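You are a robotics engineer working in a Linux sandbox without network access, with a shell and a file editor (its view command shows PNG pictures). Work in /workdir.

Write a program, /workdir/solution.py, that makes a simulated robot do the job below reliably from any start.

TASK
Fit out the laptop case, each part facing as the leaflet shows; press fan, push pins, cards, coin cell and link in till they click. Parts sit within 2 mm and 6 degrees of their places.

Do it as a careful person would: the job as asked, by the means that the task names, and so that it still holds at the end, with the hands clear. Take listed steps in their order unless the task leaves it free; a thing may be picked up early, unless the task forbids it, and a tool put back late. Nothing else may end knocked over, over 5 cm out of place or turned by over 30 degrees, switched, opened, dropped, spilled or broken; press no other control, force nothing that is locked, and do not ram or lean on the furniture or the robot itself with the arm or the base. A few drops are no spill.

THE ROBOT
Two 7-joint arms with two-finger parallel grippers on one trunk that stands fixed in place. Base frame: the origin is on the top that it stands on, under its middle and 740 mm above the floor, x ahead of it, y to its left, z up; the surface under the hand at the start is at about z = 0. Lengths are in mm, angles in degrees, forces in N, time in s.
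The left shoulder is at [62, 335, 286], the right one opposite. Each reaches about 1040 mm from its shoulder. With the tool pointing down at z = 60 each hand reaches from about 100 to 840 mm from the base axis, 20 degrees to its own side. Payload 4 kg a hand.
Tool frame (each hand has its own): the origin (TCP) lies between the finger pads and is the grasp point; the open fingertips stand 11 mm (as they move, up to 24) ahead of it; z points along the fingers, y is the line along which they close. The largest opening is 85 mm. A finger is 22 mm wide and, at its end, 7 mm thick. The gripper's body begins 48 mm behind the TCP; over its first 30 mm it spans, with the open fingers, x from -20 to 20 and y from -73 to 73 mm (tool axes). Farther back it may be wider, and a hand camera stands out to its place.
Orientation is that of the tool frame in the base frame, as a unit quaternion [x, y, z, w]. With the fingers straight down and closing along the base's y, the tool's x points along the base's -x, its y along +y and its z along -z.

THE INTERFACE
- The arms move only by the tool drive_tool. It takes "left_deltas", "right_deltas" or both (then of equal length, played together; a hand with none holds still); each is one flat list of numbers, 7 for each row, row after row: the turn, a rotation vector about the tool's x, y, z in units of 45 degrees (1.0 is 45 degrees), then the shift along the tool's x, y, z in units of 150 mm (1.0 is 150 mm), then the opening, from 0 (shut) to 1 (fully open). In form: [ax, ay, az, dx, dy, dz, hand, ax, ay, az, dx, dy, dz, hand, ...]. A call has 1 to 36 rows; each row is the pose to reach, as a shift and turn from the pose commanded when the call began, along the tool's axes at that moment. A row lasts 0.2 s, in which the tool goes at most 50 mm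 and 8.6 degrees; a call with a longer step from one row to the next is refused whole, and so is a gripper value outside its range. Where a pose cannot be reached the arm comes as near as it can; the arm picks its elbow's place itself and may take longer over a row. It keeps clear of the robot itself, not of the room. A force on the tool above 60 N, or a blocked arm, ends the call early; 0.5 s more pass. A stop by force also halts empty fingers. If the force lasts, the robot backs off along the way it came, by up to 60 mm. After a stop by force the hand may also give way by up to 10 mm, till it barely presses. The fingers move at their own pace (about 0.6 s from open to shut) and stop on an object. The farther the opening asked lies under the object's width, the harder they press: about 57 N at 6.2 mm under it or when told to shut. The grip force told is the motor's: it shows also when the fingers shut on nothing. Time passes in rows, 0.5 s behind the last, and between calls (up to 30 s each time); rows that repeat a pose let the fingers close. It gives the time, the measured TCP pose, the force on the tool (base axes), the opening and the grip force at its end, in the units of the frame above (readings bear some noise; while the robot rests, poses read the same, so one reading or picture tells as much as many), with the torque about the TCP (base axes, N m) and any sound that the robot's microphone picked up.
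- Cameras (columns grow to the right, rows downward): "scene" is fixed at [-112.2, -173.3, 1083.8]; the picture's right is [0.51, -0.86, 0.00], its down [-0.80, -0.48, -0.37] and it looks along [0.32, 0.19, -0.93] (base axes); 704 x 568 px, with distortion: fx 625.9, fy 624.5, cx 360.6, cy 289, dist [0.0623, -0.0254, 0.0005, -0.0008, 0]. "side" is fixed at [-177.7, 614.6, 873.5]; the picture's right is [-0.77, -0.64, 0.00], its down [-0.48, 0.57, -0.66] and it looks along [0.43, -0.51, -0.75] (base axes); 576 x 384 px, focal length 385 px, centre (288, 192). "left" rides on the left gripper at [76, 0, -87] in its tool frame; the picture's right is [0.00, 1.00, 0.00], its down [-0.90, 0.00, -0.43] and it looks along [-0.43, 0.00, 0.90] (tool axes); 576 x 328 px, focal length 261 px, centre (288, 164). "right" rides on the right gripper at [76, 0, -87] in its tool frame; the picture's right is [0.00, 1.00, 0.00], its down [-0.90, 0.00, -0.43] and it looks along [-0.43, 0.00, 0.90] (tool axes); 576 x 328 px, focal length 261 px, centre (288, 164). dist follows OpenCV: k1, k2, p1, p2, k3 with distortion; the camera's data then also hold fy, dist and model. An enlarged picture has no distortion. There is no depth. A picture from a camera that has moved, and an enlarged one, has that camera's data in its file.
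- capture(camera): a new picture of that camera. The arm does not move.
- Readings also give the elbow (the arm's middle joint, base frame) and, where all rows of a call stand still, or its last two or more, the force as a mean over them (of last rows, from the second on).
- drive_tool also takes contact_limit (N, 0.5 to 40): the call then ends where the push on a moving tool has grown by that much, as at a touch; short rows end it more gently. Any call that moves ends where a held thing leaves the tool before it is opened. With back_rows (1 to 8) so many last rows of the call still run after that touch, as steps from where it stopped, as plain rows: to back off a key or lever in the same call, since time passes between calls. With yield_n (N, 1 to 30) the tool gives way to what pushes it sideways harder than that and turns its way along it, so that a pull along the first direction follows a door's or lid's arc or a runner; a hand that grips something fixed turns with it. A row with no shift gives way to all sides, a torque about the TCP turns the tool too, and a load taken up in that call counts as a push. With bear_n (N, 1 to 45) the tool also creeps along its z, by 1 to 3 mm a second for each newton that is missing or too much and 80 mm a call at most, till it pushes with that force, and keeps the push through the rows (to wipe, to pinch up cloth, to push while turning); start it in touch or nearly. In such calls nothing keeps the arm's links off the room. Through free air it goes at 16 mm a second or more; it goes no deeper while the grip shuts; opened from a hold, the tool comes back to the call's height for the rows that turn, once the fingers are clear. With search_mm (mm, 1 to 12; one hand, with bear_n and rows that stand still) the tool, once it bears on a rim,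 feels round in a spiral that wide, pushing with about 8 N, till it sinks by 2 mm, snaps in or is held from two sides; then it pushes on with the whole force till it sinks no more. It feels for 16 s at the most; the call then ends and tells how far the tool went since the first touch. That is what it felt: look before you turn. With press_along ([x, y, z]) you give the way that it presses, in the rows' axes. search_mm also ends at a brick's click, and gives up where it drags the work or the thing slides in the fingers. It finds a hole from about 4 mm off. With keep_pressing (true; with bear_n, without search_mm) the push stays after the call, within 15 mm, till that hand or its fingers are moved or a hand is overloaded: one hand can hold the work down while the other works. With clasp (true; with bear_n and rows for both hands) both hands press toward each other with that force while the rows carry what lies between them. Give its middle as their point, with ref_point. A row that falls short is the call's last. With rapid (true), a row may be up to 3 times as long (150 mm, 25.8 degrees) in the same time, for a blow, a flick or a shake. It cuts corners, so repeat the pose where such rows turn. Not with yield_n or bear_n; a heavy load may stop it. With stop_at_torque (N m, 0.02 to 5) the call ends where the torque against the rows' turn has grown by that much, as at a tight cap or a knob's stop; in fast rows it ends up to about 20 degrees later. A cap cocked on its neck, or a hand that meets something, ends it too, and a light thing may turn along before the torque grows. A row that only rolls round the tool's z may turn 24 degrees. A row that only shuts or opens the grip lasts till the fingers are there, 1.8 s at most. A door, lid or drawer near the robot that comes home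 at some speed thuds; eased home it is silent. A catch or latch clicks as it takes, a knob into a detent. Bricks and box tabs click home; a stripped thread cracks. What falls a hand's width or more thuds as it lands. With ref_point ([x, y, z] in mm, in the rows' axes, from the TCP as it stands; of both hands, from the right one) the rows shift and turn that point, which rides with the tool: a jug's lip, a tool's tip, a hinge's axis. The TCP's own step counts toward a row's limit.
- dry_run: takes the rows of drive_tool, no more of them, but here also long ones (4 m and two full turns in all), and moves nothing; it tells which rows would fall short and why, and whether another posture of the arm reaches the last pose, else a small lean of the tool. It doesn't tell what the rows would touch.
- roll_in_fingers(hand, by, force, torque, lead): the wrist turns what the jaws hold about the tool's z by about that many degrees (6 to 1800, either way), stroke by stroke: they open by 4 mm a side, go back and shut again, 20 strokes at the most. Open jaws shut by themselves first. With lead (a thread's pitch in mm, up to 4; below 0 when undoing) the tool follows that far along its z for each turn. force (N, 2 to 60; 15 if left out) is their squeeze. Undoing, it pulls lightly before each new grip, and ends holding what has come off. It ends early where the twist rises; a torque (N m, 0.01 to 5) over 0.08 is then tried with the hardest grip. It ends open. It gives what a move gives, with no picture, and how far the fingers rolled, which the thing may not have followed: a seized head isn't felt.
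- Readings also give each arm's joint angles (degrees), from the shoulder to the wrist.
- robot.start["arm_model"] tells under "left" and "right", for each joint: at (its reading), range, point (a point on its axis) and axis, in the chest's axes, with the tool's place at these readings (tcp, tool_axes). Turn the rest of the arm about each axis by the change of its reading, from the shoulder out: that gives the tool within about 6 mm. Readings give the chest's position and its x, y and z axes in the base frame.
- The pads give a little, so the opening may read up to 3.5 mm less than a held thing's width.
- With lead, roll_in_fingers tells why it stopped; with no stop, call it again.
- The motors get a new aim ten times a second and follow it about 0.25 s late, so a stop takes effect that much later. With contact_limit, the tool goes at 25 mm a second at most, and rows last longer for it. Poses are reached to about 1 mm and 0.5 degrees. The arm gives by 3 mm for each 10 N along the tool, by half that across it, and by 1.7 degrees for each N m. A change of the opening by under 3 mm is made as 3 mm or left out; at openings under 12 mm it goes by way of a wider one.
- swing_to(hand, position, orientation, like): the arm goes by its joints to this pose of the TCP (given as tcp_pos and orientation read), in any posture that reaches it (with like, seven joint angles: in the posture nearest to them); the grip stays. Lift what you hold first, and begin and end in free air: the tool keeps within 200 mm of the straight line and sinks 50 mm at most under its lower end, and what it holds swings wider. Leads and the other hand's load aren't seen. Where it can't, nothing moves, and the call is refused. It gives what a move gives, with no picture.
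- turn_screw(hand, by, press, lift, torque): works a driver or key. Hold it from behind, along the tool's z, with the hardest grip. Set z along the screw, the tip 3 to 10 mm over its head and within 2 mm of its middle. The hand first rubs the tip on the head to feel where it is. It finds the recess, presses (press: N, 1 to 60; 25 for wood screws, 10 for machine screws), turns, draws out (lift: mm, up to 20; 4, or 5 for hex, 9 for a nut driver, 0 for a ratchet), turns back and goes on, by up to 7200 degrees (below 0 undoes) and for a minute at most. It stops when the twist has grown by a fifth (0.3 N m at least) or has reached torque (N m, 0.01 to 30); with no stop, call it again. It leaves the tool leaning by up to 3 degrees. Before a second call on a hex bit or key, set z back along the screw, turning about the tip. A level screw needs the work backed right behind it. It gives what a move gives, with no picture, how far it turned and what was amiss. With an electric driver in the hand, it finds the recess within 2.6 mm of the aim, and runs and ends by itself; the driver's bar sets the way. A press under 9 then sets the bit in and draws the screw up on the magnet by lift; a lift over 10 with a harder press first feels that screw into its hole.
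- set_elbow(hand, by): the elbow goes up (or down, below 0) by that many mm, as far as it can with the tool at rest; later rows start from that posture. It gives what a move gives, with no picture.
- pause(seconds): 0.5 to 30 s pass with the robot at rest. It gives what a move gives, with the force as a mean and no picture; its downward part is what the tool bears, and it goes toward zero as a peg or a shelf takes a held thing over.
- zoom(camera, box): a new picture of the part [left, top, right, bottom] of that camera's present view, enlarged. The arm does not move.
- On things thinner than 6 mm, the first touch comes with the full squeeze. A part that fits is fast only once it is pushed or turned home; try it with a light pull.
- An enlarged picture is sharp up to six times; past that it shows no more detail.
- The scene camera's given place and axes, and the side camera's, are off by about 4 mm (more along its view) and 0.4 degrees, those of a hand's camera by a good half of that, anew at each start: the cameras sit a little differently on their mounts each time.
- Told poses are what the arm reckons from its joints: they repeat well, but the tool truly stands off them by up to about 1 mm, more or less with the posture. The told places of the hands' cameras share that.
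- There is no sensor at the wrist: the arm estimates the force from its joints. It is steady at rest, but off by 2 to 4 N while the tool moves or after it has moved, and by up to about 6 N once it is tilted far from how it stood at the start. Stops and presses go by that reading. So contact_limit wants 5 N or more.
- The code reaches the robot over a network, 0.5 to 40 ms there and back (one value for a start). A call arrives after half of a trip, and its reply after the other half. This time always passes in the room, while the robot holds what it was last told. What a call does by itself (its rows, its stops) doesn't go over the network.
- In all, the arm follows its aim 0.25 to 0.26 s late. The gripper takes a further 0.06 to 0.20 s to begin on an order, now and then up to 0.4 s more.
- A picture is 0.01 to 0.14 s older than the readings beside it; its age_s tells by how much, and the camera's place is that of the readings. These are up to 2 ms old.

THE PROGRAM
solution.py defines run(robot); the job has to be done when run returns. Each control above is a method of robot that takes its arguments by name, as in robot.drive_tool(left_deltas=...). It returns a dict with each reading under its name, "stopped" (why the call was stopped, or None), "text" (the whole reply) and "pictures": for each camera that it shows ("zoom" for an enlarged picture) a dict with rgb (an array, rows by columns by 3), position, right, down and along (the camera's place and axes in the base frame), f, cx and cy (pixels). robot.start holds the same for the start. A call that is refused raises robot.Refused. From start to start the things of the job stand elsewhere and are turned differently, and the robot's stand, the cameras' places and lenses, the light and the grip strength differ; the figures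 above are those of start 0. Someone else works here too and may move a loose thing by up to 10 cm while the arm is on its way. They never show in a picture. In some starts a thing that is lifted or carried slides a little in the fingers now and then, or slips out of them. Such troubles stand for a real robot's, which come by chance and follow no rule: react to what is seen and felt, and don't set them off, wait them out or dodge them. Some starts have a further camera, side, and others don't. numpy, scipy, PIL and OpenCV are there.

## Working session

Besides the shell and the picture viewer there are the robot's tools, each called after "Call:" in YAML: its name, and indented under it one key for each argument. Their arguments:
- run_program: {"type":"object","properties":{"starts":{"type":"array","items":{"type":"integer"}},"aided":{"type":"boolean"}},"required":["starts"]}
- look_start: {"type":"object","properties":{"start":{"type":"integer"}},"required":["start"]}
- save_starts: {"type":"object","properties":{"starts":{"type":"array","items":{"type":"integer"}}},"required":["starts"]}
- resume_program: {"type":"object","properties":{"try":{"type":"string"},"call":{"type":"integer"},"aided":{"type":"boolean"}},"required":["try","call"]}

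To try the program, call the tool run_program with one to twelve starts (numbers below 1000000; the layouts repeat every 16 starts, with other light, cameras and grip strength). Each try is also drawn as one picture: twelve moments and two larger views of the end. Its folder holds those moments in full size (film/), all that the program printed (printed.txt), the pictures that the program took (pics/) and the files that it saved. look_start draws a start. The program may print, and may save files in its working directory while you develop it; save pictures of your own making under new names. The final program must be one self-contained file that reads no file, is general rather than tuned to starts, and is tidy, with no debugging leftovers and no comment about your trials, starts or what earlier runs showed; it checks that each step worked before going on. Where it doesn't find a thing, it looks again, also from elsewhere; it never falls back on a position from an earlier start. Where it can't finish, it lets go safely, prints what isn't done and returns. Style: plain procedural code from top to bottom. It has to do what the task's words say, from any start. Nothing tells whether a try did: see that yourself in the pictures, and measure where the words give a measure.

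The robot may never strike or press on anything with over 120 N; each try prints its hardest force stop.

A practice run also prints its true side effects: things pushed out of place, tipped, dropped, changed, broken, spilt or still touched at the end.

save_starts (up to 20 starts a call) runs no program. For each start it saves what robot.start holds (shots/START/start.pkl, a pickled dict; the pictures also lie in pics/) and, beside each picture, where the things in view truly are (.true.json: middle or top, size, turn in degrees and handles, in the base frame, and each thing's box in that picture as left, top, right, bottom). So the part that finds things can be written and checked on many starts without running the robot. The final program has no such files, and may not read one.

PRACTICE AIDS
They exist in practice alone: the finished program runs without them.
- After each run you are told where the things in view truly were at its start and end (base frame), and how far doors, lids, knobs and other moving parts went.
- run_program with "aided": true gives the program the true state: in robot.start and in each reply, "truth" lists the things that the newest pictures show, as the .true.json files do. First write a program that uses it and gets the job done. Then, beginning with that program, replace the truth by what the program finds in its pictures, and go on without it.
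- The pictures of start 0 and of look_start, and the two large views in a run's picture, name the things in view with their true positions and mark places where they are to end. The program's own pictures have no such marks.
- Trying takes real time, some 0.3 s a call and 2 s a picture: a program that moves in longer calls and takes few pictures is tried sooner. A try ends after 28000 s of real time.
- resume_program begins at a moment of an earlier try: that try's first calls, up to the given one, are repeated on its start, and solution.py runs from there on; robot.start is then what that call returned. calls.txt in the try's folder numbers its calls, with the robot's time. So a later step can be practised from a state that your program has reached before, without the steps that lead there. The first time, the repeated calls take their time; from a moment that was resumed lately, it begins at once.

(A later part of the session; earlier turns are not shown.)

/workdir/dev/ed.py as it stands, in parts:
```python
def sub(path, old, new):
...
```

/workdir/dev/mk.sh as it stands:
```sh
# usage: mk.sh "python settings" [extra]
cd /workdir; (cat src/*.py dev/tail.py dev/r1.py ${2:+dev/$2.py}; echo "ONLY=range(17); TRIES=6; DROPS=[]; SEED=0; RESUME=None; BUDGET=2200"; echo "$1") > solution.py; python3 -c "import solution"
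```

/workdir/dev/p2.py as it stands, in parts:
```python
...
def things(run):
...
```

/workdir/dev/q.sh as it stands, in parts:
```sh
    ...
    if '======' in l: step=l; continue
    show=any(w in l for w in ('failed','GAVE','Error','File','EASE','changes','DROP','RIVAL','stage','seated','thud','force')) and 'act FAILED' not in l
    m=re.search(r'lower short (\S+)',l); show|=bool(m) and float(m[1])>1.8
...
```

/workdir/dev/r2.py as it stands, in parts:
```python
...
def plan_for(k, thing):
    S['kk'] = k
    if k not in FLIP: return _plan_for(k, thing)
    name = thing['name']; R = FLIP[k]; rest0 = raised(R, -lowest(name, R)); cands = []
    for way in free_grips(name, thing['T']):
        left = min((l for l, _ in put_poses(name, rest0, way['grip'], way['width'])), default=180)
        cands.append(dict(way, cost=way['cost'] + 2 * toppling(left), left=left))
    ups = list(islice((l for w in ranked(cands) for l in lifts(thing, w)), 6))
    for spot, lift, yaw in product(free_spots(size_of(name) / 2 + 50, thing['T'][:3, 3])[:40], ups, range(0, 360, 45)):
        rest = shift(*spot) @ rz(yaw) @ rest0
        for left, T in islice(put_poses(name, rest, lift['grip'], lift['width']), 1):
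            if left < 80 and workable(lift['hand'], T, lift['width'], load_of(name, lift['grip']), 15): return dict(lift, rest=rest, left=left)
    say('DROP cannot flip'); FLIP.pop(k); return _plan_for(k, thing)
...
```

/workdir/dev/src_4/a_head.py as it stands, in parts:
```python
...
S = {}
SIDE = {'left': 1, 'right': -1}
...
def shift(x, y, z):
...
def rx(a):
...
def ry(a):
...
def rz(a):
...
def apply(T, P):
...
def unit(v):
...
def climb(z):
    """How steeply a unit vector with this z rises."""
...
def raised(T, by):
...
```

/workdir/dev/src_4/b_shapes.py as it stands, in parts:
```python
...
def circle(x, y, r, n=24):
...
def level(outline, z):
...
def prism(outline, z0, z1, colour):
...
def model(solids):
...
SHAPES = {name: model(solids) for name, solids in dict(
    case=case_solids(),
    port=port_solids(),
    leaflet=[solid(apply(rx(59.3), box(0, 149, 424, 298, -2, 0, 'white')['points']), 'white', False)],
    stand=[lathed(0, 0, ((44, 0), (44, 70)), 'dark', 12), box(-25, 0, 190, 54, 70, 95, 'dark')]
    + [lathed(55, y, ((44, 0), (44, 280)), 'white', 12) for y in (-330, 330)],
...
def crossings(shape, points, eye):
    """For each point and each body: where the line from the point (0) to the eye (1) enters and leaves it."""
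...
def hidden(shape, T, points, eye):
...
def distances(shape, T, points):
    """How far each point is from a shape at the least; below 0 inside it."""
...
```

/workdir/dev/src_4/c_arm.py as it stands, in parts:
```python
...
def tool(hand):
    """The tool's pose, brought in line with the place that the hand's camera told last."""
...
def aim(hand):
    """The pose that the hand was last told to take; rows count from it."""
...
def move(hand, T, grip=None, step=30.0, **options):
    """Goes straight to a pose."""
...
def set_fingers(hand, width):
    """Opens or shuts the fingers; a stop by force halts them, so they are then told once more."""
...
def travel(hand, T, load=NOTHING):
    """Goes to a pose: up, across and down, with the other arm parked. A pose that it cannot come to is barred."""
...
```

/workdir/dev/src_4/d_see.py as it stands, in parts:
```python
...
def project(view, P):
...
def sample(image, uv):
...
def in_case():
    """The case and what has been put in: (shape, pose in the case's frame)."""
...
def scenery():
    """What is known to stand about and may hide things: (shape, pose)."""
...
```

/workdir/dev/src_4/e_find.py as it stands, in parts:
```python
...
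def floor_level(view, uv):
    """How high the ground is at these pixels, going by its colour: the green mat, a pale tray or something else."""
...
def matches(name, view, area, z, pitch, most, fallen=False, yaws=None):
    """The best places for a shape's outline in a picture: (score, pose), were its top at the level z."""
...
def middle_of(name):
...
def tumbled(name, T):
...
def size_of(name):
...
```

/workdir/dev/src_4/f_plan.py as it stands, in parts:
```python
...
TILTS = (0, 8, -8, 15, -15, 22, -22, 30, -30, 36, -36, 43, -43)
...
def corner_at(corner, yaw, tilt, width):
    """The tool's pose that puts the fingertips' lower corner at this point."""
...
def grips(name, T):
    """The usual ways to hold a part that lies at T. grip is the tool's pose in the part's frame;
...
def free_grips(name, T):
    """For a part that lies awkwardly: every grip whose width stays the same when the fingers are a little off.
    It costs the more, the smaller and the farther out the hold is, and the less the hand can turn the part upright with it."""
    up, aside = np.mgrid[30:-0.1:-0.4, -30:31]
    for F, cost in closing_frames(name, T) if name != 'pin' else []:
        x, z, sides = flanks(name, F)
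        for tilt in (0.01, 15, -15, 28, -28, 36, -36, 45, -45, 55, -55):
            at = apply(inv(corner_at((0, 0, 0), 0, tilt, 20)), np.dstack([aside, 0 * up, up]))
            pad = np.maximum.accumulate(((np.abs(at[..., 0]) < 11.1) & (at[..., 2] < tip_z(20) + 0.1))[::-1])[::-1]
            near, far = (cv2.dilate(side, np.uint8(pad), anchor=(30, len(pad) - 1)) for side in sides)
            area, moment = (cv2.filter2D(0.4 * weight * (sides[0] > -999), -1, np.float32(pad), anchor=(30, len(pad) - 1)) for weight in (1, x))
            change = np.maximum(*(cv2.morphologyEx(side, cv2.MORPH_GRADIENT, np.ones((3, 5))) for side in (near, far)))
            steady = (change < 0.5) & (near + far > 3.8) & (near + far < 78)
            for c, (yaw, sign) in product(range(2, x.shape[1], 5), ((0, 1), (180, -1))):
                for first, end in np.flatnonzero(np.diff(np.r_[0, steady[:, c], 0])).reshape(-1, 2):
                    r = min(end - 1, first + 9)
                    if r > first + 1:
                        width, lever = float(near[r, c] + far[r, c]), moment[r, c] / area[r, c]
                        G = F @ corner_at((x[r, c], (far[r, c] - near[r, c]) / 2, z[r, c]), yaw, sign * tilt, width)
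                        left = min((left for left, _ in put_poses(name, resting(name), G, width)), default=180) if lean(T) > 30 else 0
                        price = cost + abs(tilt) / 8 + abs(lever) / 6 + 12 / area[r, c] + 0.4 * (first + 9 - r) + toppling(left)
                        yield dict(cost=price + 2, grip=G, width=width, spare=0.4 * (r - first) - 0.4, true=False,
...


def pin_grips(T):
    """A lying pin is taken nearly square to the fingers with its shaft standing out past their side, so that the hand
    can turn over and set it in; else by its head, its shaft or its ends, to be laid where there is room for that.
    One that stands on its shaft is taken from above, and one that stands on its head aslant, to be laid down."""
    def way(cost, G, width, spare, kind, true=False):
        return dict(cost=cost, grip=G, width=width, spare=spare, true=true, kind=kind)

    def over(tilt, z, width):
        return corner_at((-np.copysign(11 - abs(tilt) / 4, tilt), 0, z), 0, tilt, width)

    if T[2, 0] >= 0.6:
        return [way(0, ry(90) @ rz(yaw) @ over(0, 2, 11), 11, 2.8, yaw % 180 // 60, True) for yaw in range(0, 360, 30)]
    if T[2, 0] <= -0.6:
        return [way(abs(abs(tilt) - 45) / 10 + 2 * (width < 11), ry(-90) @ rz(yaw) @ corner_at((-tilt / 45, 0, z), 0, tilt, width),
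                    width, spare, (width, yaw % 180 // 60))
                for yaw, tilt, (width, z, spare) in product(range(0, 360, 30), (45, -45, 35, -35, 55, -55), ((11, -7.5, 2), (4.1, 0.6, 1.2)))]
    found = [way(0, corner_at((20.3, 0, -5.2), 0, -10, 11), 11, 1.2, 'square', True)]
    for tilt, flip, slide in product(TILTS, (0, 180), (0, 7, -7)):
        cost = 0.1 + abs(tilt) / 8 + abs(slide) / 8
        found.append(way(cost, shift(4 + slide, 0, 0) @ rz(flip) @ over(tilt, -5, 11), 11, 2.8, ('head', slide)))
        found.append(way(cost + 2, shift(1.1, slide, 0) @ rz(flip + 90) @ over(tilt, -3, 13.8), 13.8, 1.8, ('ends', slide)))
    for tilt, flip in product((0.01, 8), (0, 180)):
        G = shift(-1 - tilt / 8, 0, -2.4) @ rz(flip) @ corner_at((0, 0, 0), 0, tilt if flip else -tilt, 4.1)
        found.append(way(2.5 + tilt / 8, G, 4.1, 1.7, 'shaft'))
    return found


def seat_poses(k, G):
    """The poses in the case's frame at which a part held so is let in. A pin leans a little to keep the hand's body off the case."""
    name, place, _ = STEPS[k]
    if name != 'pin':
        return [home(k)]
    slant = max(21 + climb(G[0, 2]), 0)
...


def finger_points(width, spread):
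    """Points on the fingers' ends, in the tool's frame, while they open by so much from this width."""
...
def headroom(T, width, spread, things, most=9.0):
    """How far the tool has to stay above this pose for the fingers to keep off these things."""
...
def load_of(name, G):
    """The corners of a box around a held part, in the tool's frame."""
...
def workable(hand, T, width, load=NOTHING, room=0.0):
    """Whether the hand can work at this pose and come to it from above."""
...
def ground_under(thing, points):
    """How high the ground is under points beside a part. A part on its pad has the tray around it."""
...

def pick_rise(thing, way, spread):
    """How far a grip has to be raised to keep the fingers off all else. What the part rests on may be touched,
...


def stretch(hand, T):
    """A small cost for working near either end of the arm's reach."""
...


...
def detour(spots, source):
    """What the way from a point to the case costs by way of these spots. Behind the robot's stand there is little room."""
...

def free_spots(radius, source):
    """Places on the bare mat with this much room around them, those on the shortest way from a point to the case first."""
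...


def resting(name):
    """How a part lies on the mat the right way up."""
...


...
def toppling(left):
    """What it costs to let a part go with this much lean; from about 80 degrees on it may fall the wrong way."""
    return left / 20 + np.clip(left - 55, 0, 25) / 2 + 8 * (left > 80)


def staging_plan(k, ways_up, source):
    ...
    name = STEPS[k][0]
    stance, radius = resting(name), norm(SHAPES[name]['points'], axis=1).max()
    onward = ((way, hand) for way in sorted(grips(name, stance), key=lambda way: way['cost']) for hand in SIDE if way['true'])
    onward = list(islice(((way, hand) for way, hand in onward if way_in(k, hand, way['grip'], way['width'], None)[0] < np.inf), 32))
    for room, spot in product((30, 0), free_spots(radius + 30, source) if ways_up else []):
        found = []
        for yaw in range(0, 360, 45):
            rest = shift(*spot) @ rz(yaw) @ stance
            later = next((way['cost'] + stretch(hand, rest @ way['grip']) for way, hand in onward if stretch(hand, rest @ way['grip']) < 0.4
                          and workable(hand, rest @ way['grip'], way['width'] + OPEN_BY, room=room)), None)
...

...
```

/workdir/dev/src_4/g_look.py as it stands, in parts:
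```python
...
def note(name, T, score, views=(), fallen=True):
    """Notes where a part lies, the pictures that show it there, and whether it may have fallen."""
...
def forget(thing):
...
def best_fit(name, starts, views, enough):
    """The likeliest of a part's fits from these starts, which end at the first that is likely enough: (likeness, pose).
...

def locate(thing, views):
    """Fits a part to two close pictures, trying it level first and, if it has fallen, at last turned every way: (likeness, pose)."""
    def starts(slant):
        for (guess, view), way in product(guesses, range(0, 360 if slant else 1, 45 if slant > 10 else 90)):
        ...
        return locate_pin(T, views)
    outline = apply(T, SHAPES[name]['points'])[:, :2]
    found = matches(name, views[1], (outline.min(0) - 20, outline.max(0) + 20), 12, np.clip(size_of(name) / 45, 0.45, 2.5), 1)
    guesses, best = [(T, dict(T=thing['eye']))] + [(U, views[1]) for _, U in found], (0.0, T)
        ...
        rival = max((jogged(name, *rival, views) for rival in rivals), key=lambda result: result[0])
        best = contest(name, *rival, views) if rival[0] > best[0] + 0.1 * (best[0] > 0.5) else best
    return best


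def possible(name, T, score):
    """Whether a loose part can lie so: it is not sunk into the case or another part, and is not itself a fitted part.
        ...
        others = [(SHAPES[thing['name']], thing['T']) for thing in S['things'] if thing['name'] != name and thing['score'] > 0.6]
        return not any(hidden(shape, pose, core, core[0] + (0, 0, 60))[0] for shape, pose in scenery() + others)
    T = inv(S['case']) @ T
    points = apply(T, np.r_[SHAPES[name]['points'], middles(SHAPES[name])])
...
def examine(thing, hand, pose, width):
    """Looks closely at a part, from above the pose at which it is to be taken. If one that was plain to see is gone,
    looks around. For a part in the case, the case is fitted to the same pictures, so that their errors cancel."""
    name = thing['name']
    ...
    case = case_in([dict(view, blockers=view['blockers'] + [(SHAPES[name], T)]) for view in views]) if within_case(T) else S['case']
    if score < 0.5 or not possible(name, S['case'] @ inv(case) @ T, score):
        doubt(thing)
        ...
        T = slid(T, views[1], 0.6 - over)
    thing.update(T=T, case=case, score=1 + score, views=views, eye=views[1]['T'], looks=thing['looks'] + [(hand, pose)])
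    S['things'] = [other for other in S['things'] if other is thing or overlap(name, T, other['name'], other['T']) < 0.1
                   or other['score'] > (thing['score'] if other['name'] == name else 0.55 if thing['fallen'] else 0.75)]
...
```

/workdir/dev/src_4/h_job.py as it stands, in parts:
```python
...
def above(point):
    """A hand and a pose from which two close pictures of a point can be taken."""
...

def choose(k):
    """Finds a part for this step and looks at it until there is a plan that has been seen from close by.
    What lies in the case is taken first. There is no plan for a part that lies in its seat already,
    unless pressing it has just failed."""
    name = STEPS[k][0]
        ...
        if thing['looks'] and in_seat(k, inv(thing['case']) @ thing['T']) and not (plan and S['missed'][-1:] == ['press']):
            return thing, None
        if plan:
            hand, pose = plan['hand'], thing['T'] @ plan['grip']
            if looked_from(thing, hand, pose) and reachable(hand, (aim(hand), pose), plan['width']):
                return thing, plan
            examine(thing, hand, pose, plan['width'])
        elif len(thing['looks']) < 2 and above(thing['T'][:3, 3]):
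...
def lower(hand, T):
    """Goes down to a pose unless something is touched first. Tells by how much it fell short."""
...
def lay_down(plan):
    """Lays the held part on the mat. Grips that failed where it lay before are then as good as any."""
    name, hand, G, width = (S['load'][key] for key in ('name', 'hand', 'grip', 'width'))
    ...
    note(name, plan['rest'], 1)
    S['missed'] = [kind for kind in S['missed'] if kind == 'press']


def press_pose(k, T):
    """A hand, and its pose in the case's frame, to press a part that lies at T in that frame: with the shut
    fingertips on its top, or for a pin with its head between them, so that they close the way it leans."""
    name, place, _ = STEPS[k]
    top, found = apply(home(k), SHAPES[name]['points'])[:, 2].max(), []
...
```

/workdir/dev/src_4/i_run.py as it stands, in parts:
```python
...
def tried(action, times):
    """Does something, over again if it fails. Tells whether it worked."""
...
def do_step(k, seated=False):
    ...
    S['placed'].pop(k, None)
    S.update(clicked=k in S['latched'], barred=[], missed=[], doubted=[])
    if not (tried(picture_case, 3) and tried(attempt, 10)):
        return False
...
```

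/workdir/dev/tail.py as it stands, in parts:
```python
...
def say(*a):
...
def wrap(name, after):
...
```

View /tmp/a.png

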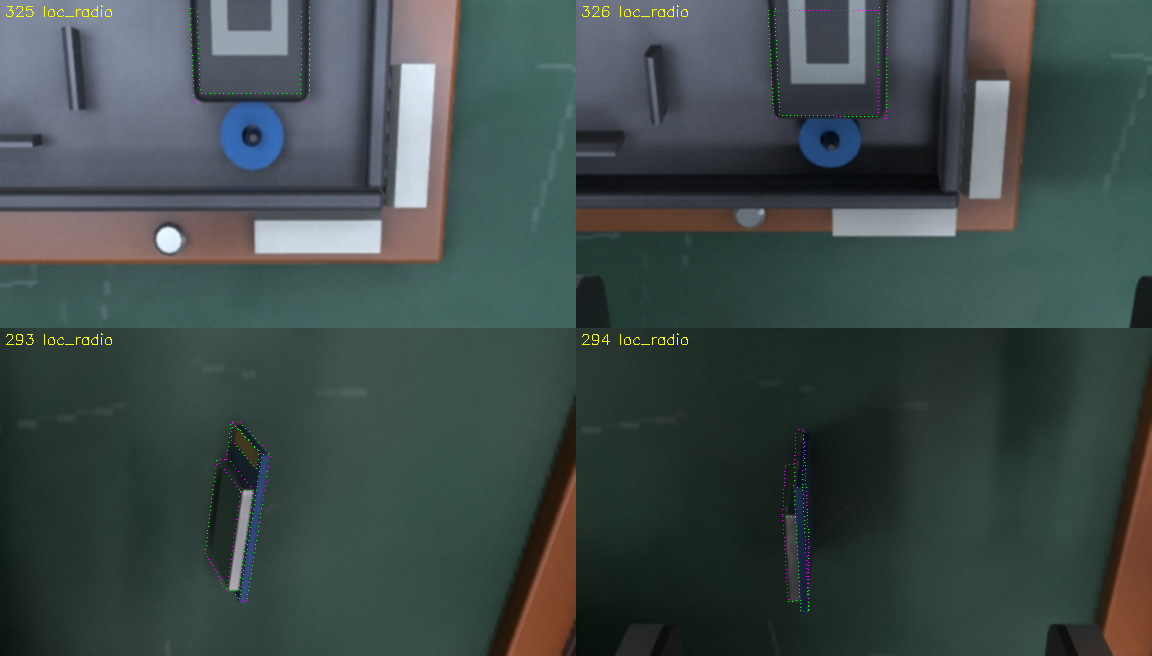

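```bash
cd /workdir; cat > /tmp/e1.py <<'E'
exec(open('/workdir/dev/ed.py').read())
F='src/f_plan.py'; G='src/g_look.py'; H='src/h_job.py'
sub(F,"steady = (change < 0.5) & (near + far > 3.8) & (near + far < 78)","steady = (change < 0.5) & (near + far > (30 if name == 'touchpad' else 3.8)) & (near + far < 78)")
s=open(F).read()
a=s.index('def pin_grips(T):'); b=s.index('def seat_poses')
s=s[:a]+'''def pin_grips(T):
    """A lying pin is taken nearly square to the fingers with its shaft standing out past their side, so that the hand
    can turn over and set it in; one that stands on its shaft is taken from above. Else it is taken by its head, its shaft
    or its ends, to be laid where there is room for that; aslant if it stands on its head."""
    def way(cost, G, width, spare, kind, true=False):
        return dict(cost=cost, grip=G, width=width, spare=spare, true=true, kind=kind)

    def over(tilt, z, width):
        return corner_at((-np.copysign(11 - abs(tilt) / 4, tilt), 0, z), 0, tilt, width)

    found, slant, steep, flat = [], climb(T[2, 0]), abs(T[2, 0]), abs(T[2, 2])
    depth, slides = 5.5 * flat + 4 * steep - 0.5, {round(slide * flat) for slide in (0, 7, -7)}
    for tilt, yaw, slide in product(TILTS, range(0, 360, 30 if steep > 0.94 else 180), slides):
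        cost = 0.1 + (4.3 - abs(tilt) / 10 if slant < -37 else abs(tilt) / 8) + abs(slide) / 8 + 2 * (slant > 37)
        G = shift(4, 0, 0) @ ry(slant) @ shift(slide, 0, 0) @ rz(yaw) @ over(tilt, -depth, 11)
        found.append(way(cost, G, 11, depth - 2.2 + steep, ('head', round(slide / 7), yaw % 180 // 60)))
    if slant > 37:
        return found + [way(0, ry(90) @ rz(yaw) @ over(0, 2, 11), 11, 2.8, yaw % 180 // 60, True) for yaw in range(0, 360, 30)]
    if slant < -37:
        return found + [way(5, ry(-90) @ rz(yaw) @ over(0, 0.6, 4.1), 4.1, 1.5, 'shaft') for yaw in range(0, 360, 30)]
    for tilt, flip, slide in product(TILTS, (0, 180), (0, 7, -7)):
        G = shift(1.1, slide, 0) @ rz(flip + 90) @ over(tilt, -3, 13.8)
        found.append(way(2.1 + abs(tilt) / 8 + abs(slide) / 8, G, 13.8, 1.8, ('ends', slide)))
    for tilt, flip in product((0.01, 8), (0, 180)):
        G = shift(-1 - tilt / 8, 0, -2.4) @ rz(flip) @ corner_at((0, 0, 0), 0, tilt if flip else -tilt, 4.1)
        found.append(way(2.5 + tilt / 8, G, 4.1, 1.7, 'shaft'))
    return found + [way(0, corner_at((20.3, 0, -5.2), 0, -10, 11), 11, 1.2, 'square', True)]


'''+s[b:]
a=s.index('def pick_rise'); b=s.index('def stretch')
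s=s[:a]+'''def neighbours(thing):
    """The other parts and the case, as they stand around a part: (shape, pose). What it rests on may be touched,
    so the case counts as lying no higher than the part's lowest point allows."""
    name, T = thing['name'], thing['T']
    others = [(SHAPES[other['name']], other['T']) for other in S['things']
              if other['score'] > 0.55 and norm(other['T'][:2, 3] - T[:2, 3]) > 9]
    sunk = np.clip(distances(SHAPES['case'], thing['case'], apply(T, SHAPES[name]['points'])).min(), -1.5, 0)
    return others + [(shape, raised(thing['case'] @ U, sunk)) for shape, U in in_case()]


def pick_rise(thing, way, spread):
    """How far a grip has to be raised to keep the fingers off all else."""
    pose = thing['T'] @ way['grip']
    points = apply(pose, finger_points(way['width'], spread))
    rise = max((ground_under(thing, points) - points[:, 2]).max(), 0)
    return rise + headroom(raised(pose, rise), way['width'], spread, neighbours(thing), way['spare'] - rise)


def ways_out(thing):
    """Short ways sideways for a part; first those along which, and after which, least stands around it."""
    def crowding(way):
        return sum(((12 - distances(footprint, shift(*way * share), blocked)).clip(0) ** 2).sum() for share in (0.5, 1, 1))

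    points = apply(thing['T'], SHAPES[thing['name']]['points'])
    footprint, z = model([prism(points[:, :2], -50, 90, 'dark')]), points[:, 2].min() + 2
    low, high = points.min(0) - 36, points.max(0) + 36
    P = level(np.mgrid[low[0]:high[0]:2, low[1]:high[1]:2].reshape(2, -1).T, z)
    blocked = P[np.any([ground_under(thing, P) > z] + [distances(shape, pose, P) < 0 for shape, pose in neighbours(thing) + scenery()[:1]], axis=0)]
    return sorted(S['random'].permutation(level(np.r_[circle(0, 0, 10, 12), circle(0, 0, 18, 12)], 0)), key=crowding)


'''+s[b:]
a=s.index('def free_spots'); b=s.index('def resting')
s=s[:a]+'''def bare_mat(points):
    """Whether the pictures of the whole bench show the bare mat at these points, which come in rows and columns."""
    return np.any([floor_level(view, project(view, points)) == 0 for view in S['views']], axis=0)


def free_spots(name, margin, source):
    """For each place on the bare mat, the poses in which a part rests there with this much room around it.
    Those on the shortest way from a point to the case come first."""
    x, y = np.meshgrid(np.arange(*S['bench'][:, 0], 4), np.arange(*S['bench'][:, 1], 4))
    P = np.stack([x, y, 0 * x], -1)
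    bare = cv2.medianBlur(np.uint8(bare_mat(P)), 5)
    for thing in S['things']:
        bare[norm(P[..., :2] - thing['T'][:2, 3], axis=-1) < norm(SHAPES[thing['name']]['points'], axis=1).max()] = 0
    room = cv2.distanceTransform(np.pad(bare, 1), cv2.DIST_L2, 5)[1:-1, 1:-1] * 4
    spots = P[::6, ::6][room[::6, ::6] > margin]
    outline = np.linspace(*load_of(name, np.eye(4)).reshape(2, 4, 3), 7)
    for spot in spots[np.argsort(detour(spots, source))]:
        rests = [shift(*spot) @ rz(yaw) @ resting(name) for yaw in range(0, 360, 45)]
        yield [rest for rest in rests if sample(room, (apply(rest, outline) - P[0, 0])[..., :2] / 4).min() > margin]


'''+s[b:]
open(F,'w').write(s)
sub(F,'''    """What it costs to let a part go with this much lean; from about 80 degrees on it may fall the wrong way."""
    return left / 20 + np.clip(left - 55, 0, 25) / 2 + 8 * (left > 80)''','''    """What it costs to let a part go with this much lean; the steeper it stands, the likelier it is to fall the wrong way."""
    return left / 20 + max(left - 55, 0) / 2''')
sub(F,'''    stance, radius = resting(name), norm(SHAPES[name]['points'], axis=1).max()
    onward = ((way, hand) for way in sorted(grips(name, stance), key''','''    onward = ((way, hand) for way in sorted(grips(name, resting(name)), key''')
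sub(F,'''    for room, spot in product((30, 0), free_spots(radius + 30, source) if ways_up else []):
        found = []
        for yaw in range(0, 360, 45):
            rest = shift(*spot) @ rz(yaw) @ stance
''','''    spots = ((room, rests) for room, margin in ((30, 33), (0, 33), (0, 15)) for rests in free_spots(name, margin, source))
    for room, rests in spots if ways_up else []:
        found = []
        for rest in rests:
''')
# looking
sub(G,'''def locate(thing, views):
    """Fits a part to two close pictures, trying it level first and, if it has fallen, at last turned every way: (likeness, pose)."""
''','''def plus_sign(T, view):
    """How clearly all four arms of a coin cell's plus sign stand out from the face between them."""
    ring = apply(T, level(circle(0, 0, 3, 8), 3.2))
    bright = np.log(sample(view['rgb'], project(view, ring)[None])[0].mean(1) + 8)
    steps = np.diff(np.r_[bright, bright[0]]) * np.resize((1, -1), 8)
    return max(steps.min(), -steps.max()) * (T[:3, 2] @ (view['T'][:3, 3] - T[:3, 3]) > 0)


def coin_side(score, T, views):
    """A coin cell's outline is the same from both sides, so its plus sign tells which one shows: (likeness, pose)."""
    middle = shift(*middle_of('coin'))
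    back, face = sorted((T, T @ middle @ rx(180) @ inv(middle)), key=lambda U: U[:3, 2] @ (views[1]['T'] - T)[:3, 3])
    fits = [best_fit('coin', [U @ rz(yaw)], views, 1) for U in (face, back) for yaw in range(0, 90, 18)]
    signed = [result for result in fits if max(plus_sign(result[1], view) for view in views) > 0.07]
    best = max(signed or [best_fit('coin', [back], views, 1)], key=lambda result: result[0])
    return max(score, best[0]), best[1]


def locate(thing, views):
    """Fits a part to two close pictures, trying it level first and, if it has fallen, at last turned every way: (likeness, pose).
    One that has been seen clearly on its back or side is only confirmed."""
''')
sub(G,'''    outline = apply(T, SHAPES[name]['points'])[:, :2]
    found = matches(name, views[1]''','''    if thing['looks'] and thing['score'] > 1.7 and tumbled(name, T):
        score, U = best_fit(name, [T], views, 1)
        if score > 0.45:
            return (score + thing['score'] - 1) / 2, U
    outline = apply(T, SHAPES[name]['points'])[:, :2]
    found = matches(name, views[1]''')
sub(G,'''(best[0] > 0.5) else best
    return best
''','''(best[0] > 0.5) else best
    if thing['fallen'] and name == 'coin' and best[0] > 0.4 and (best[0] < 0.8 or tumbled(name, best[1])):
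        return coin_side(*best, views)
    return best
''')
sub(G,'''        return not any(hidden(shape, pose, core, core[0] + (0, 0, 60))[0] for shape, pose in scenery() + others)
''','''        covered = any(hidden(shape, pose, core, core[0] + (0, 0, 60))[0] for shape, pose in scenery() + others)
        if covered or name == 'pin':
            return not covered
''')
sub(G,'''    looks around. For a part in the case, the case is fitted to the same pictures, so that their errors cancel."""''',
'''    looks around. On the bare mat nothing else can pass for it, so a fainter likeness does. A look that finds it well off its place
    has to be repeated. For a part in the case, the case is fitted to the same pictures, so that their errors cancel."""''')
sub(G,'''    if score < 0.5 or not possible(''','''    alone = name != 'pin' and bare_mat(level(circle(*apply(T, middle_of(name))[:2], 8), 0)[None]).all()
    if score < (0.36 if alone else 0.5) or not possible(''')
sub(G,'''    thing.update(T=T, case=case, score=1 + score, views=views, eye=views[1]['T'], looks=thing['looks'] + [(hand, pose)])
''','''    off = norm(apply(T - thing['T'], middle_of(name))[:2]) > 14
    thing.update(T=T, case=case, score=1 + score, views=views, eye=views[1]['T'], looks=thing['looks'] + [(None if off else hand, pose)])
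''')
# handling
sub(H,'''def choose(k):
    """Finds a part for this step and looks at it until there is a plan that has been seen from close by.
    What lies in the case is taken first. There is no plan for a part that lies in its seat already,
    unless pressing it has just failed."""''','''def stroke(start, way, things=()):
    """Sets the shut fingertips down at a point, or on what they meet above it, and draws them sideways, clear of these things.
    Tells whether a hand can do that."""
    for tilt, yaw, hand in product((0, 15, -15, 30, -30, 43, -43), range(0, 360, 45), sorted(SIDE, key=S['idle'].get)):
        poses = [shift(*start + way * share) @ rz(yaw) @ corner_at((-11 * (tilt == 0), 0, 0), 0, tilt, 0) for share in (0, 0.5, 1)]
        if all(workable(hand, T, 0) and headroom(T, 0, 0, things, 0.3) == 0 for T in poses):
            travel(hand, raised(poses[0], 25))
            set_fingers(hand, 0)
            move(hand, raised(poses[0], 8), step=6)
            lower(hand, poses[0])
            move(hand, shift(*way + (0, 0, min(tool(hand)[2, 3] - 1.5 - poses[0][2, 3], 8).clip(0))) @ poses[0], step=3, contact_limit=16)
            move(hand, raised(aim(hand), 16), step=6)
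            return True
    return False


def draw_out(thing):
    """Bears lightly on a part that the fingers cannot take where it lies, and draws it to where there is more room.
    Tells whether a hand can do that."""
    name, T = thing['name'], thing['T']
    points = apply(T, SHAPES[name]['points'])
    middle = apply(T, middle_of(name))
    top = np.r_[middle[:2], points[:, 2].max()]
    leave = crossings(SHAPES[name], apply(inv(T), [middle]), apply(inv(T), top))
    start = top if name == 'pin' else middle + (top - middle) * leave[1][leave[0] < leave[1]].clip(0, 1).max(initial=0)
    S['drawn'] += 1
    for way in ways_out(thing)[:6]:
        if stroke(start - (0, 0, 1.5), way, [(shape, raised(pose, -1.5)) for shape, pose in neighbours(thing)]):
            forget(thing)
            note(name, shift(*way * 0.7) @ T, 1)
            S['missed'] = [kind for kind in S['missed'] if kind == 'press']
            return True
    return False


def choose(k):
    """Finds a part for this step and looks at it until there is a plan that has been seen from close by.
    What lies in the case is taken first. There is no plan for a part that lies in its seat already,
    unless pressing it has just failed. One that no grip takes is drawn out of its place."""''')
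sub(H,'''            return thing, None
        if plan:
''','''            return thing, None
        stuck = plan is None or sum(kind != 'press' for kind in S['missed']) > 2
        if stuck and thing['looks'] and thing['score'] > 1.68 and S['drawn'] < 4 and draw_out(thing):
            continue
        if plan:
''')
sub(H,'''    """Lays the held part on the mat. Grips that failed where it lay before are then as good as any."""''',
'''    """Lays the held part on the mat; one that may stay standing on its edge is tipped over into its rest.
    Grips that failed where it lay before are then as good as any."""''')
sub(H,'''    S['missed'] = [kind for kind in S['missed'] if kind == 'press']


def press_pose''','''    S['missed'] = [kind for kind in S['missed'] if kind == 'press']
    if left > 68:
        points, way = apply(T @ inv(G), SHAPES[name]['points']), -unit((T @ inv(G))[:3, :3] @ plan['rest'][2, :3] * (1, 1, 0))
        stroke(np.r_[(points.min(0) + points.max(0))[:2] / 2, 0.7 * points[:, 2].max()] - 24 * way, 24 * way)


def press_pose''')
sub(H,"barred=[], missed=[], doubted=[])","barred=[], missed=[], doubted=[], drawn=0)")
sub(H,"tried(attempt, 10)","tried(attempt, 14)")
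E
python3 /tmp/e1.py; cat dev/ed.py; grep -n "free_spots" dev/*.py src/*.py | cut -c1-140
```

```text
def sub(path, old, new):
    path='/workdir/'+path; s=open(path).read(); assert s.count(old)==1, (path, s.count(old), old); open(path,'w').write(s.replace(old,new))
def between(path, a, b, new):
    path='/workdir/'+path; s=open(path).read(); i=s.index(a); j=s.index(b,i+1) if b else len(s); open(path,'w').write(s[:i]+new+s[j:])
dev/final_1.py:1227:def free_spots(radius, source):
dev/final_1.py:1257:    for room, spot in product((30, 0), free_spots(norm(SHAPES[name]['points'], axis=1).max() + 30, source) if ways_up el
dev/final_2.py:1227:def free_spots(radius, source):
dev/final_2.py:1257:    for room, spot in product((30, 0), free_spots(norm(SHAPES[name]['points'], axis=1).max() + 30, source) if ways_up el
dev/r2.py:11:    for spot, lift, yaw in product(free_spots(size_of(name) / 2 + 50, thing['T'][:3, 3])[:40], ups, range(0, 360, 45)):
dev/v5.py:2:def free_spots(radius):
dev/v9.py:2:def free_spots(radius,source):
src/f_plan.py:279:def free_spots(name, margin, source):
src/f_plan.py:331:    spots = ((room, rests) for room, margin in ((30, 33), (0, 33), (0, 15)) for rests in free_spots(name, margin, source))Traceback (most recent call last):
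  File "/tmp/e1.py", line 224, in <module>
    sub(H,"barred=[], missed=[], doubted=[])","barred=[], missed=[], doubted=[], drawn=0)")
    ~~~^^^^^^^^^^^^^^^^^^^^^^^^^^^^^^^^^^^^^^^^^^^^^^^^^^^^^^^^^^^^^^^^^^^^^^^^^^^^^^^^^^^^
  File "<string>", line 2, in sub
AssertionError: ('/workdir/src/h_job.py', 0, 'barred=[], missed=[], doubted=[])')
```

```bash
cd /workdir; cat > /tmp/e2.py <<'E'
exec(open('/workdir/dev/ed.py').read())
H='src/h_job.py'; I='src/i_run.py'
sub(I,"barred=[], missed=[], doubted=[])","barred=[], missed=[], doubted=[], drawn=0)")
sub(I,"tried(attempt, 10)","tried(attempt, 14)")
sub(H,'''            lower(hand, poses[0])
            move(hand, shift(*way + (0, 0, min(tool(hand)[2, 3] - 1.5 - poses[0][2, 3], 8).clip(0))) @ poses[0], step=3, contact_limit=16)
''','''            short = lower(hand, poses[0])
            move(hand, raised(poses[-1], max(short - 1.5, 0)), step=3, contact_limit=16)
''')
sub(H,'''    points = apply(T, SHAPES[name]['points'])
    middle = apply(T, middle_of(name))
    top = np.r_[middle[:2], points[:, 2].max()]
    leave = crossings(SHAPES[name], apply(inv(T), [middle]), apply(inv(T), top))
    start = top if name == 'pin' else middle + (top - middle) * leave[1][leave[0] < leave[1]].clip(0, 1).max(initial=0)
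    S['drawn'] += 1
    for way in ways_out(thing)[:6]:
        if stroke(start - (0, 0, 1.5), way,''','''    enter, leave = crossings(SHAPES[name], middle_of(name)[None], middle_of(name) + 100 * T[2, :3])
    top = apply(T, middle_of(name)) + (0, 0, 100 * leave[enter < leave].max(initial=0))
    S['drawn'] += 1
    for way in ways_out(thing)[:6]:
        if stroke(top - (0, 0, 1.5), way,''')
sub(H,'''        stuck = plan is None or sum(kind != 'press' for kind in S['missed']) > 2
''','''        stuck = sum(kind != 'press' for kind in S['missed']) > 2 if plan else len(thing['looks']) > 1
''')
sub('dev/r2.py',"for spot, lift, yaw in product(free_spots(size_of(name) / 2 + 50, thing['T'][:3, 3])[:40], ups, range(0, 360, 45)):","for spot, lift, yaw in product([r[0][:3,3]*(1,1,0) for r in free_spots(name, 45, thing['T'][:3, 3]) if len(r)==8][:40], ups, range(0, 360, 45)):")
open('/workdir/dev/tail.py','a').write('''
wrap('stroke', lambda r, start, way, *a: say('STROKE', r, start, way))
''')
sub('dev/q.sh',"'stage','seated'","'STROKE','stage','seated'")
sub('dev/q.sh',"'DROP','RIVAL',","'DROP',")
E
python3 /tmp/e2.py; export OMP_NUM_THREADS=1; timeout 500 python3 dev/v40.py 043_start212:12:200 043_start222:9:216 043_start218:16:337 043_start211:15:292 2>&1 | cut -c1-220;  python3 dev/v30.py 043_start212:188,190,192,194,204 043_start218:210,212,216; bash dev/st.sh 043_start218 9 30 | cut -c1-150
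```

```text
043_start212:12:200 coin [365.25 -33.23   3.81] lean 180 low 0.6 case [282.88 199.56]
   232 [((-50, 'unreach'), 16), ((-40, 'unreach'), 16), ((-30, 'ok'), 8), ((-30, 'tight'), 7), ((-30, 'unreach'), 1), ((-20, 'ok'), 8), ((-20, 'tight'), 8), ((-10, 'ok'), 16), ((-10, 'tight'), 16), ((0, 'ok'), 40), ((10,
   {'cost': 55.3, 'width': 19.7, 'spare': 3.2, 'kind': (7, 0, np.False_), 'hand': 'right', 'rise': 1.2, 'spread': 8.0, 'left': 84.0} 36 1.5
043_start222:9:216 pin [256.79   5.05  10.92] lean 39 low 6.6 case [284.78 199.81]
   90 [((-50, 'unreach'), 5), ((-40, 'unreach'), 6), ((-30, 'tight'), 12), ((-20, 'tight'), 6), ((-10, 'tight'), 6), ((0, 'tight'), 18), ((10, 'tight'), 6), ((20, 'tight'), 6), ((30, 'tight'), 6), ((30, 'unreach'), 6), (
   None None 1.3
043_start218:16:337 battery [383.01 347.38   3.01] lean 2 low -0.1 case [236.56 199.64]
   1158 [((-50, 'unreach'), 8), ((-40, 'unreach'), 24), ((-30, 'tight'), 21), ((-30, 'unreach'), 14), ((-20, 'tight'), 34), ((-20, 'unreach'), 11), ((-10, 'tight'), 45), ((-10, 'unreach'), 8), ((0, 'tight'), 41), ((0, 'u
   {'cost': 23.3, 'width': 53.5, 'spare': 3.2, 'kind': (18, -3, np.False_), 'hand': 'left', 'rise': 0.0, 'spread': 8.0, 'left': 0.0} 15 7.5
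043_start211:15:292 radio [ 348.22 -244.2    10.7 ] lean 180 low 6.6 case [284.24  -1.3 ]
   318 [((-50, 'unreach'), 28), ((-40, 'unreach'), 26), ((-30, 'ok'), 12), ((-30, 'tight'), 4), ((-30, 'unreach'), 9), ((-20, 'ok'), 22), ((-20, 'tight'), 6), ((-20, 'unreach'), 1), ((-10, 'ok'), 26), ((-10, 'tight'), 8)
   {'cost': 56.5, 'width': 22.0, 'spare': 3.2, 'kind': (7, 0, np.False_), 'hand': 'left', 'rise': 0.3, 'spread': 8.0, 'left': 84.0} 36 1.6
043_start212 188 coin 0.78 -> 0.90 [ 279.97 -185.65   13.88] yaw -88 lean 41 0.6s
043_start212 190 coin 0.84 -> 0.84 [ 279.98 -184.94   11.67] yaw -89 lean 42 0.4s
043_start212 192 coin 0.68 -> 0.92 [300.01 -14.79   5.48] yaw 32 lean 172 4.0s
043_start212 194 coin 0.76 -> 0.76 [300.23 -14.84   5.99] yaw 171 lean 172 19.1s
043_start212 204 coin 0.62 -> 0.62 [286.85  -4.5    5.63] yaw 119 lean 171 16.0s
043_start218 210 coin 0.88 -> 0.96 [ 277.51 -250.15   12.17] yaw -82 lean 44 9.0s
043_start218 212 coin 0.76 -> 0.85 [ 276.69 -248.67   12.15] yaw -76 lean 44 0.7s
043_start218 216 coin 0.67 -> 0.66 [326.35 -14.36   3.78] yaw -53 lean 171 18.6s
[1570] ====== 9 pin
[1608] locate 128 pin 0.97 [130.8 -222.4 7.1] yaw -141 lean 93.0 moved 1 TRUE(129,-221,7 yaw 133 tilt 180 z[0, 14])
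[1608] PLAN left tilt 45 cost 10.44 (11, 0) rise 0.31 spread 8.0 ('stage', ([325., -18.]), 0)
[1614] lower short 1.15 lat [-0.16 -0.5 ] F [-0.9, 1.8, 2.5] False
[1617] picked 10.8 36.2
[1628] lower short 0.24 lat [0.25 0.32] F [0.8, 0.6, 0.3] False
[1650] locate 130 pin 0.96 [322.4 -20.4 5.2] yaw 46 lean 0.8 moved 4 TRUE(323,-18,6 yaw 135 tilt 90 z[-2, 13])
[1650] PLAN right tilt 11 cost 1.76 square  
[1654] lower short -0.03 lat [-0.01 0. ] F [-0.7, 0.1, 2.0] False
[1657] picked 10.8 37.2
[1673] DROP at [120. 90. 42.]
[1673] failed: practice drop
[1690] seek pin 0.63(-126,77,8) 0.62(-89,86,5) 0.60(115,355,19) 0.95(335,105,18)
[1710] locate 133 pin 0.85 [332.3 106.1 16.3] yaw -95 lean 4.6 moved 3 TRUE(333,106,17 yaw 175 tilt 90 z[9, 24])
[1710] PLAN right tilt 22 cost 16.93 ('ends', -7) rise 1.2 spread 8.0 ('stage', ([328., -15.]), 0)
[1718] lower short 1.05 lat [0.03 0.47] F [0.2, 1.1, 0.8] False
[1721] pick failed grip 13.8 (7.8, 8.8, 1.9, [-1.1, -1.3, 2.5])
[1721] failed: the grip did not take
[1730] locate 136 pin 0.93 [332.6 105.5 16.8] yaw -95 lean 1.5 moved 1 TRUE(333,106,17 yaw 175 tilt 90 z[9, 24])
[1730] PLAN right tilt 22 cost 20.03 ('ends', -7) rise 0.3 spread 8.0 ('stage', ([328., -15.]), 0)
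[1738] lower short 1.56 lat [-0.66 1.71] F [0.4, 1.1, 3.5] False
[1742] pick failed grip 13.8 (7.8, 7.5, 1.9, [-1.3, -1.6, 3.7])
[1742] failed: the grip did not take
[1752] locate 139 pin 0.93 [332.5 107.3 16.1] yaw -94 lean 0.7 moved 2 TRUE(333,107,17 yaw 176 tilt 90 z[9, 24])
[1752] PLAN right tilt 22 cost 26.28 ('ends', -7) rise 0.3 spread 3.5 ('stage', ([328., -15.]), 0)
[1759] lower short 2.8 lat [0.21 0.05] F [-0.4, -2.3, 6.3] False
[1763] pick failed grip 13.8 (7.8, 8.5, 2.3, [-0.6, -2.6, 6.6])
[1763] failed: the grip did not take
[1772] locate 142 pin 0.95 [332.7 108.1 16.5] yaw -90 lean 3.7 moved 1 TRUE(333,108,17 yaw -180 tilt 90 z[9, 24])
[1794] locate 145 pin 0.95 [333.1 108.4 16.3] yaw -90 lean 0.3 moved 1 TRUE(333,108,17 yaw -180 tilt 90 z[9, 24])
```

```bash
cd /workdir; sed -i 's/if left < 80 and workable/if left < 90 and workable/' dev/r2.py; bash dev/mk.sh "TRIES=14; BUDGET=6000; STEPTIME=600; ONLY=[2,3,4,7,8,9,12,14,15,16]; FLIP={k:rx(180) for k in (2,12,14,15)}; DROPAT={8:[(124,96,0)],9:[(148,92,45)],16:[(-148,148,0)]}" r2
```

```text
(no output)
```

Call:
run_program:
  starts: [218,211,222]
  aided: true

```text
start 218: the program ran to its end; ended at 2363 s after 1061 calls; force stops 0; side effects: none; picture: runs/044_start218/film.png
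truly, at the start (base frame, mm): blue touchpad board middle [432.0, -144.0, 15.0], turned -104.0 degrees; long battery pack middle [352.0, 562.0, 16.0], turned -99.0 degrees; laptop speaker middle [173.0, 683.0, 18.0], turned -99.0 degrees; lid hinge middle [177.0, 530.0, 18.0], turned -99.0 degrees; laptop speaker middle [164.0, 628.0, 18.0], turned -99.0 degrees; lid hinge middle [123.0, 539.0, 18.0], turned -99.0 degrees; copper heat sink middle [507.0, 533.0, 6.0], turned 81.0 degrees; green port board middle [377.0, -268.0, 17.0], turned -104.0 degrees; cooling fan middle [254.0, 500.0, 18.0], turned -99.0 degrees; push pin middle [129.0, -221.0, 7.0], turned 133.0 degrees; push pin middle [47.0, -147.0, 6.0], turned -137.0 degrees; green memory module middle [368.0, -119.0, 15.0], turned -104.0 degrees; green memory module middle [306.0, -103.0, 15.0], turned 76.0 degrees; red storage card middle [244.0, -93.0, 15.0], turned -104.0 degrees; coin cell middle [280.0, -257.0, 15.0], turned -104.0 degrees; radio card middle [296.0, -197.0, 15.0], turned -104.0 degrees
truly, at the end (base frame, mm): blue touchpad board middle [432.0, -144.0, 15.0], turned -104.0 degrees; long battery pack middle [169.0, 194.0, 19.0], turned -90.0 degrees; laptop speaker middle [173.0, 683.0, 18.0], turned -99.0 degrees; lid hinge middle [327.0, 78.0, 16.0], turned -90.0 degrees; laptop speaker middle [164.0, 628.0, 18.0], turned -99.0 degrees; lid hinge middle [327.0, 322.0, 16.0], turned -91.0 degrees; copper heat sink middle [295.0, 296.0, 17.0], turned -90.0 degrees; green port board middle [264.0, 75.0, 17.0], turned -90.0 degrees; cooling fan middle [254.0, 500.0, 18.0], turned -99.0 degrees; push pin middle [272.0, 258.0, 21.0], turned 165.0 degrees; push pin middle [318.0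, 258.0, 21.0], turned 88.0 degrees; green memory module middle [367.0, -119.0, 15.0], turned -104.0 degrees; green memory module middle [305.0, -103.0, 15.0], turned 76.0 degrees; red storage card middle [244.0, -93.0, 15.0], turned -104.0 degrees; coin cell middle [229.0, 262.0, 17.0], turned -90.0 degrees; radio card middle [275.0, 82.0, 19.0], turned -90.0 degrees
not sure: part 7, the fan, shows in its place, but no click was heard
not sure: part 11, the memory, shows in its place, but no click was heard
not sure: part 12, the memory, shows in its place, but no click was heard
not sure: part 14, the storage, shows in its place, but no click was heard

start 211: the program ran to its end; ended at 4182 s after 1663 calls; force stops 0; side effects: none; picture: runs/044_start211/film.png
truly, at the start (base frame, mm): blue touchpad board middle [484.0, -294.0, 15.0], turned -87.0 degrees; long battery pack middle [456.0, 366.0, 16.0], turned -91.0 degrees; laptop speaker middle [261.0, 462.0, 18.0], turned -91.0 degrees; lid hinge middle [286.0, 311.0, 18.0], turned -91.0 degrees; laptop speaker middle [260.0, 406.0, 18.0], turned -91.0 degrees; lid hinge middle [232.0, 312.0, 18.0], turned -91.0 degrees; copper heat sink middle [30.0, 149.0, 6.0], turned 99.0 degrees; green port board middle [467.0, -429.0, 17.0], turned -87.0 degrees; cooling fan middle [367.0, 292.0, 18.0], turned -91.0 degrees; push pin middle [438.0, -189.0, 6.0], turned 107.0 degrees; push pin middle [271.0, -531.0, 6.0], turned -57.0 degrees; green memory module middle [414.0, -290.0, 15.0], turned -87.0 degrees; green memory module middle [351.0, -293.0, 15.0], turned 93.0 degrees; red storage card middle [289.0, -301.0, 15.0], turned -87.0 degrees; coin cell middle [372.0, -448.0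, 15.0], turned -87.0 degrees; radio card middle [369.0, -386.0, 15.0], turned -87.0 degrees
truly, at the end (base frame, mm): blue touchpad board middle [484.0, -294.0, 15.0], turned -87.0 degrees; long battery pack middle [219.0, -6.0, 18.0], turned -90.0 degrees; laptop speaker middle [261.0, 462.0, 18.0], turned -91.0 degrees; lid hinge middle [57.0, -190.0, 5.0], turned -28.0 degrees; laptop speaker middle [260.0, 406.0, 18.0], turned -91.0 degrees; lid hinge middle [377.0, 122.0, 16.0], turned -90.0 degrees; copper heat sink middle [345.0, 95.0, 17.0], turned -90.0 degrees; green port board middle [313.0, -125.0, 17.0], turned -90.0 degrees; cooling fan middle [367.0, 292.0, 18.0], turned -91.0 degrees; push pin middle [368.0, 57.0, 21.0], turned -94.0 degrees; push pin middle [322.0, 58.0, 21.0], turned -88.0 degrees; green memory module middle [414.0, -290.0, 15.0], turned -87.0 degrees; green memory module middle [351.0, -293.0, 15.0], turned 93.0 degrees; red storage card middle [289.0, -301.0, 15.0], turned -87.0 degrees; coin cell middle [150.0, -274.0, 10.0], turned -45.0 degrees; radio card middle [324.0, -118.0, 19.0], turned -89.0 degrees
not sure: part 7, the fan, shows in its place, but no click was heard
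not sure: part 11, the memory, shows in its place, but no click was heard
not sure: part 12, the memory, shows in its place, but no click was heard
not sure: part 13, the coin, shows in its place, but no click was heard
not sure: part 14, the storage, shows in its place, but no click was heard

start 222: the program ran to its end; ended at 2657 s after 1136 calls; force stops 0; side effects: none; picture: runs/044_start222/film.png
truly, at the start (base frame, mm): blue touchpad board middle [433.0, -39.0, 15.0], turned -91.0 degrees; long battery pack middle [391.0, 574.0, 16.0], turned -78.0 degrees; laptop speaker middle [180.0, 622.0, 18.0], turned -78.0 degrees; lid hinge middle [239.0, 482.0, 18.0], turned -78.0 degrees; laptop speaker middle [192.0, 568.0, 18.0], turned -78.0 degrees; lid hinge middle [186.0, 470.0, 18.0], turned -78.0 degrees; copper heat sink middle [296.0, 598.0, 16.0], turned -78.0 degrees; green port board middle [408.0, -173.0, 17.0], turned -91.0 degrees; cooling fan middle [321.0, 481.0, 18.0], turned -78.0 degrees; push pin middle [210.0, -193.0, 12.0], turned -117.0 degrees; push pin middle [125.0, -37.0, 6.0], turned 20.0 degrees; green memory module middle [364.0, -30.0, 15.0], turned -91.0 degrees; green memory module middle [300.0, -29.0, 15.0], turned 89.0 degrees; red storage card middle [238.0, -35.0, 15.0], turned -91.0 degrees; coin cell middle [312.0, -185.0, 15.0], turned -91.0 degrees; radio card middle [313.0, -123.0, 15.0], turned -91.0 degrees
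truly, at the end (base frame, mm): blue touchpad board middle [433.0, -39.0, 15.0], turned -91.0 degrees; long battery pack middle [218.0, 194.0, 18.0], turned -90.0 degrees; laptop speaker middle [180.0, 622.0, 18.0], turned -78.0 degrees; lid hinge middle [377.0, 78.0, 16.0], turned -90.0 degrees; laptop speaker middle [192.0, 568.0, 18.0], turned -78.0 degrees; lid hinge middle [376.0, 322.0, 16.0], turned -90.0 degrees; copper heat sink middle [345.0, 296.0, 17.0], turned -90.0 degrees; green port board middle [313.0, 75.0, 17.0], turned -90.0 degrees; cooling fan middle [321.0, 481.0, 18.0], turned -78.0 degrees; push pin middle [373.0, 49.0, 17.0], turned -46.0 degrees; push pin middle [368.0, 258.0, 21.0], turned -132.0 degrees; green memory module middle [364.0, -30.0, 15.0], turned -91.0 degrees; green memory module middle [300.0, -29.0, 15.0], turned 89.0 degrees; red storage card middle [238.0, -35.0, 15.0], turned -91.0 degrees; coin cell middle [100.0, 7.0, 10.0], turned -90.0 degrees; radio card middle [324.0, 82.0, 19.0], turned -90.0 degrees
not sure: part 7, the fan, shows in its place, but no click was heard
not sure: part 10, the pin, shows in its place, but no click was heard
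not sure: part 11, the memory, shows in its place, but no click was heard
not sure: part 12, the memory, shows in its place, but no click was heard
not sure: part 13, the coin, shows in its place, but no click was heard
not sure: part 14, the storage, shows in its place, but no click was heard
```

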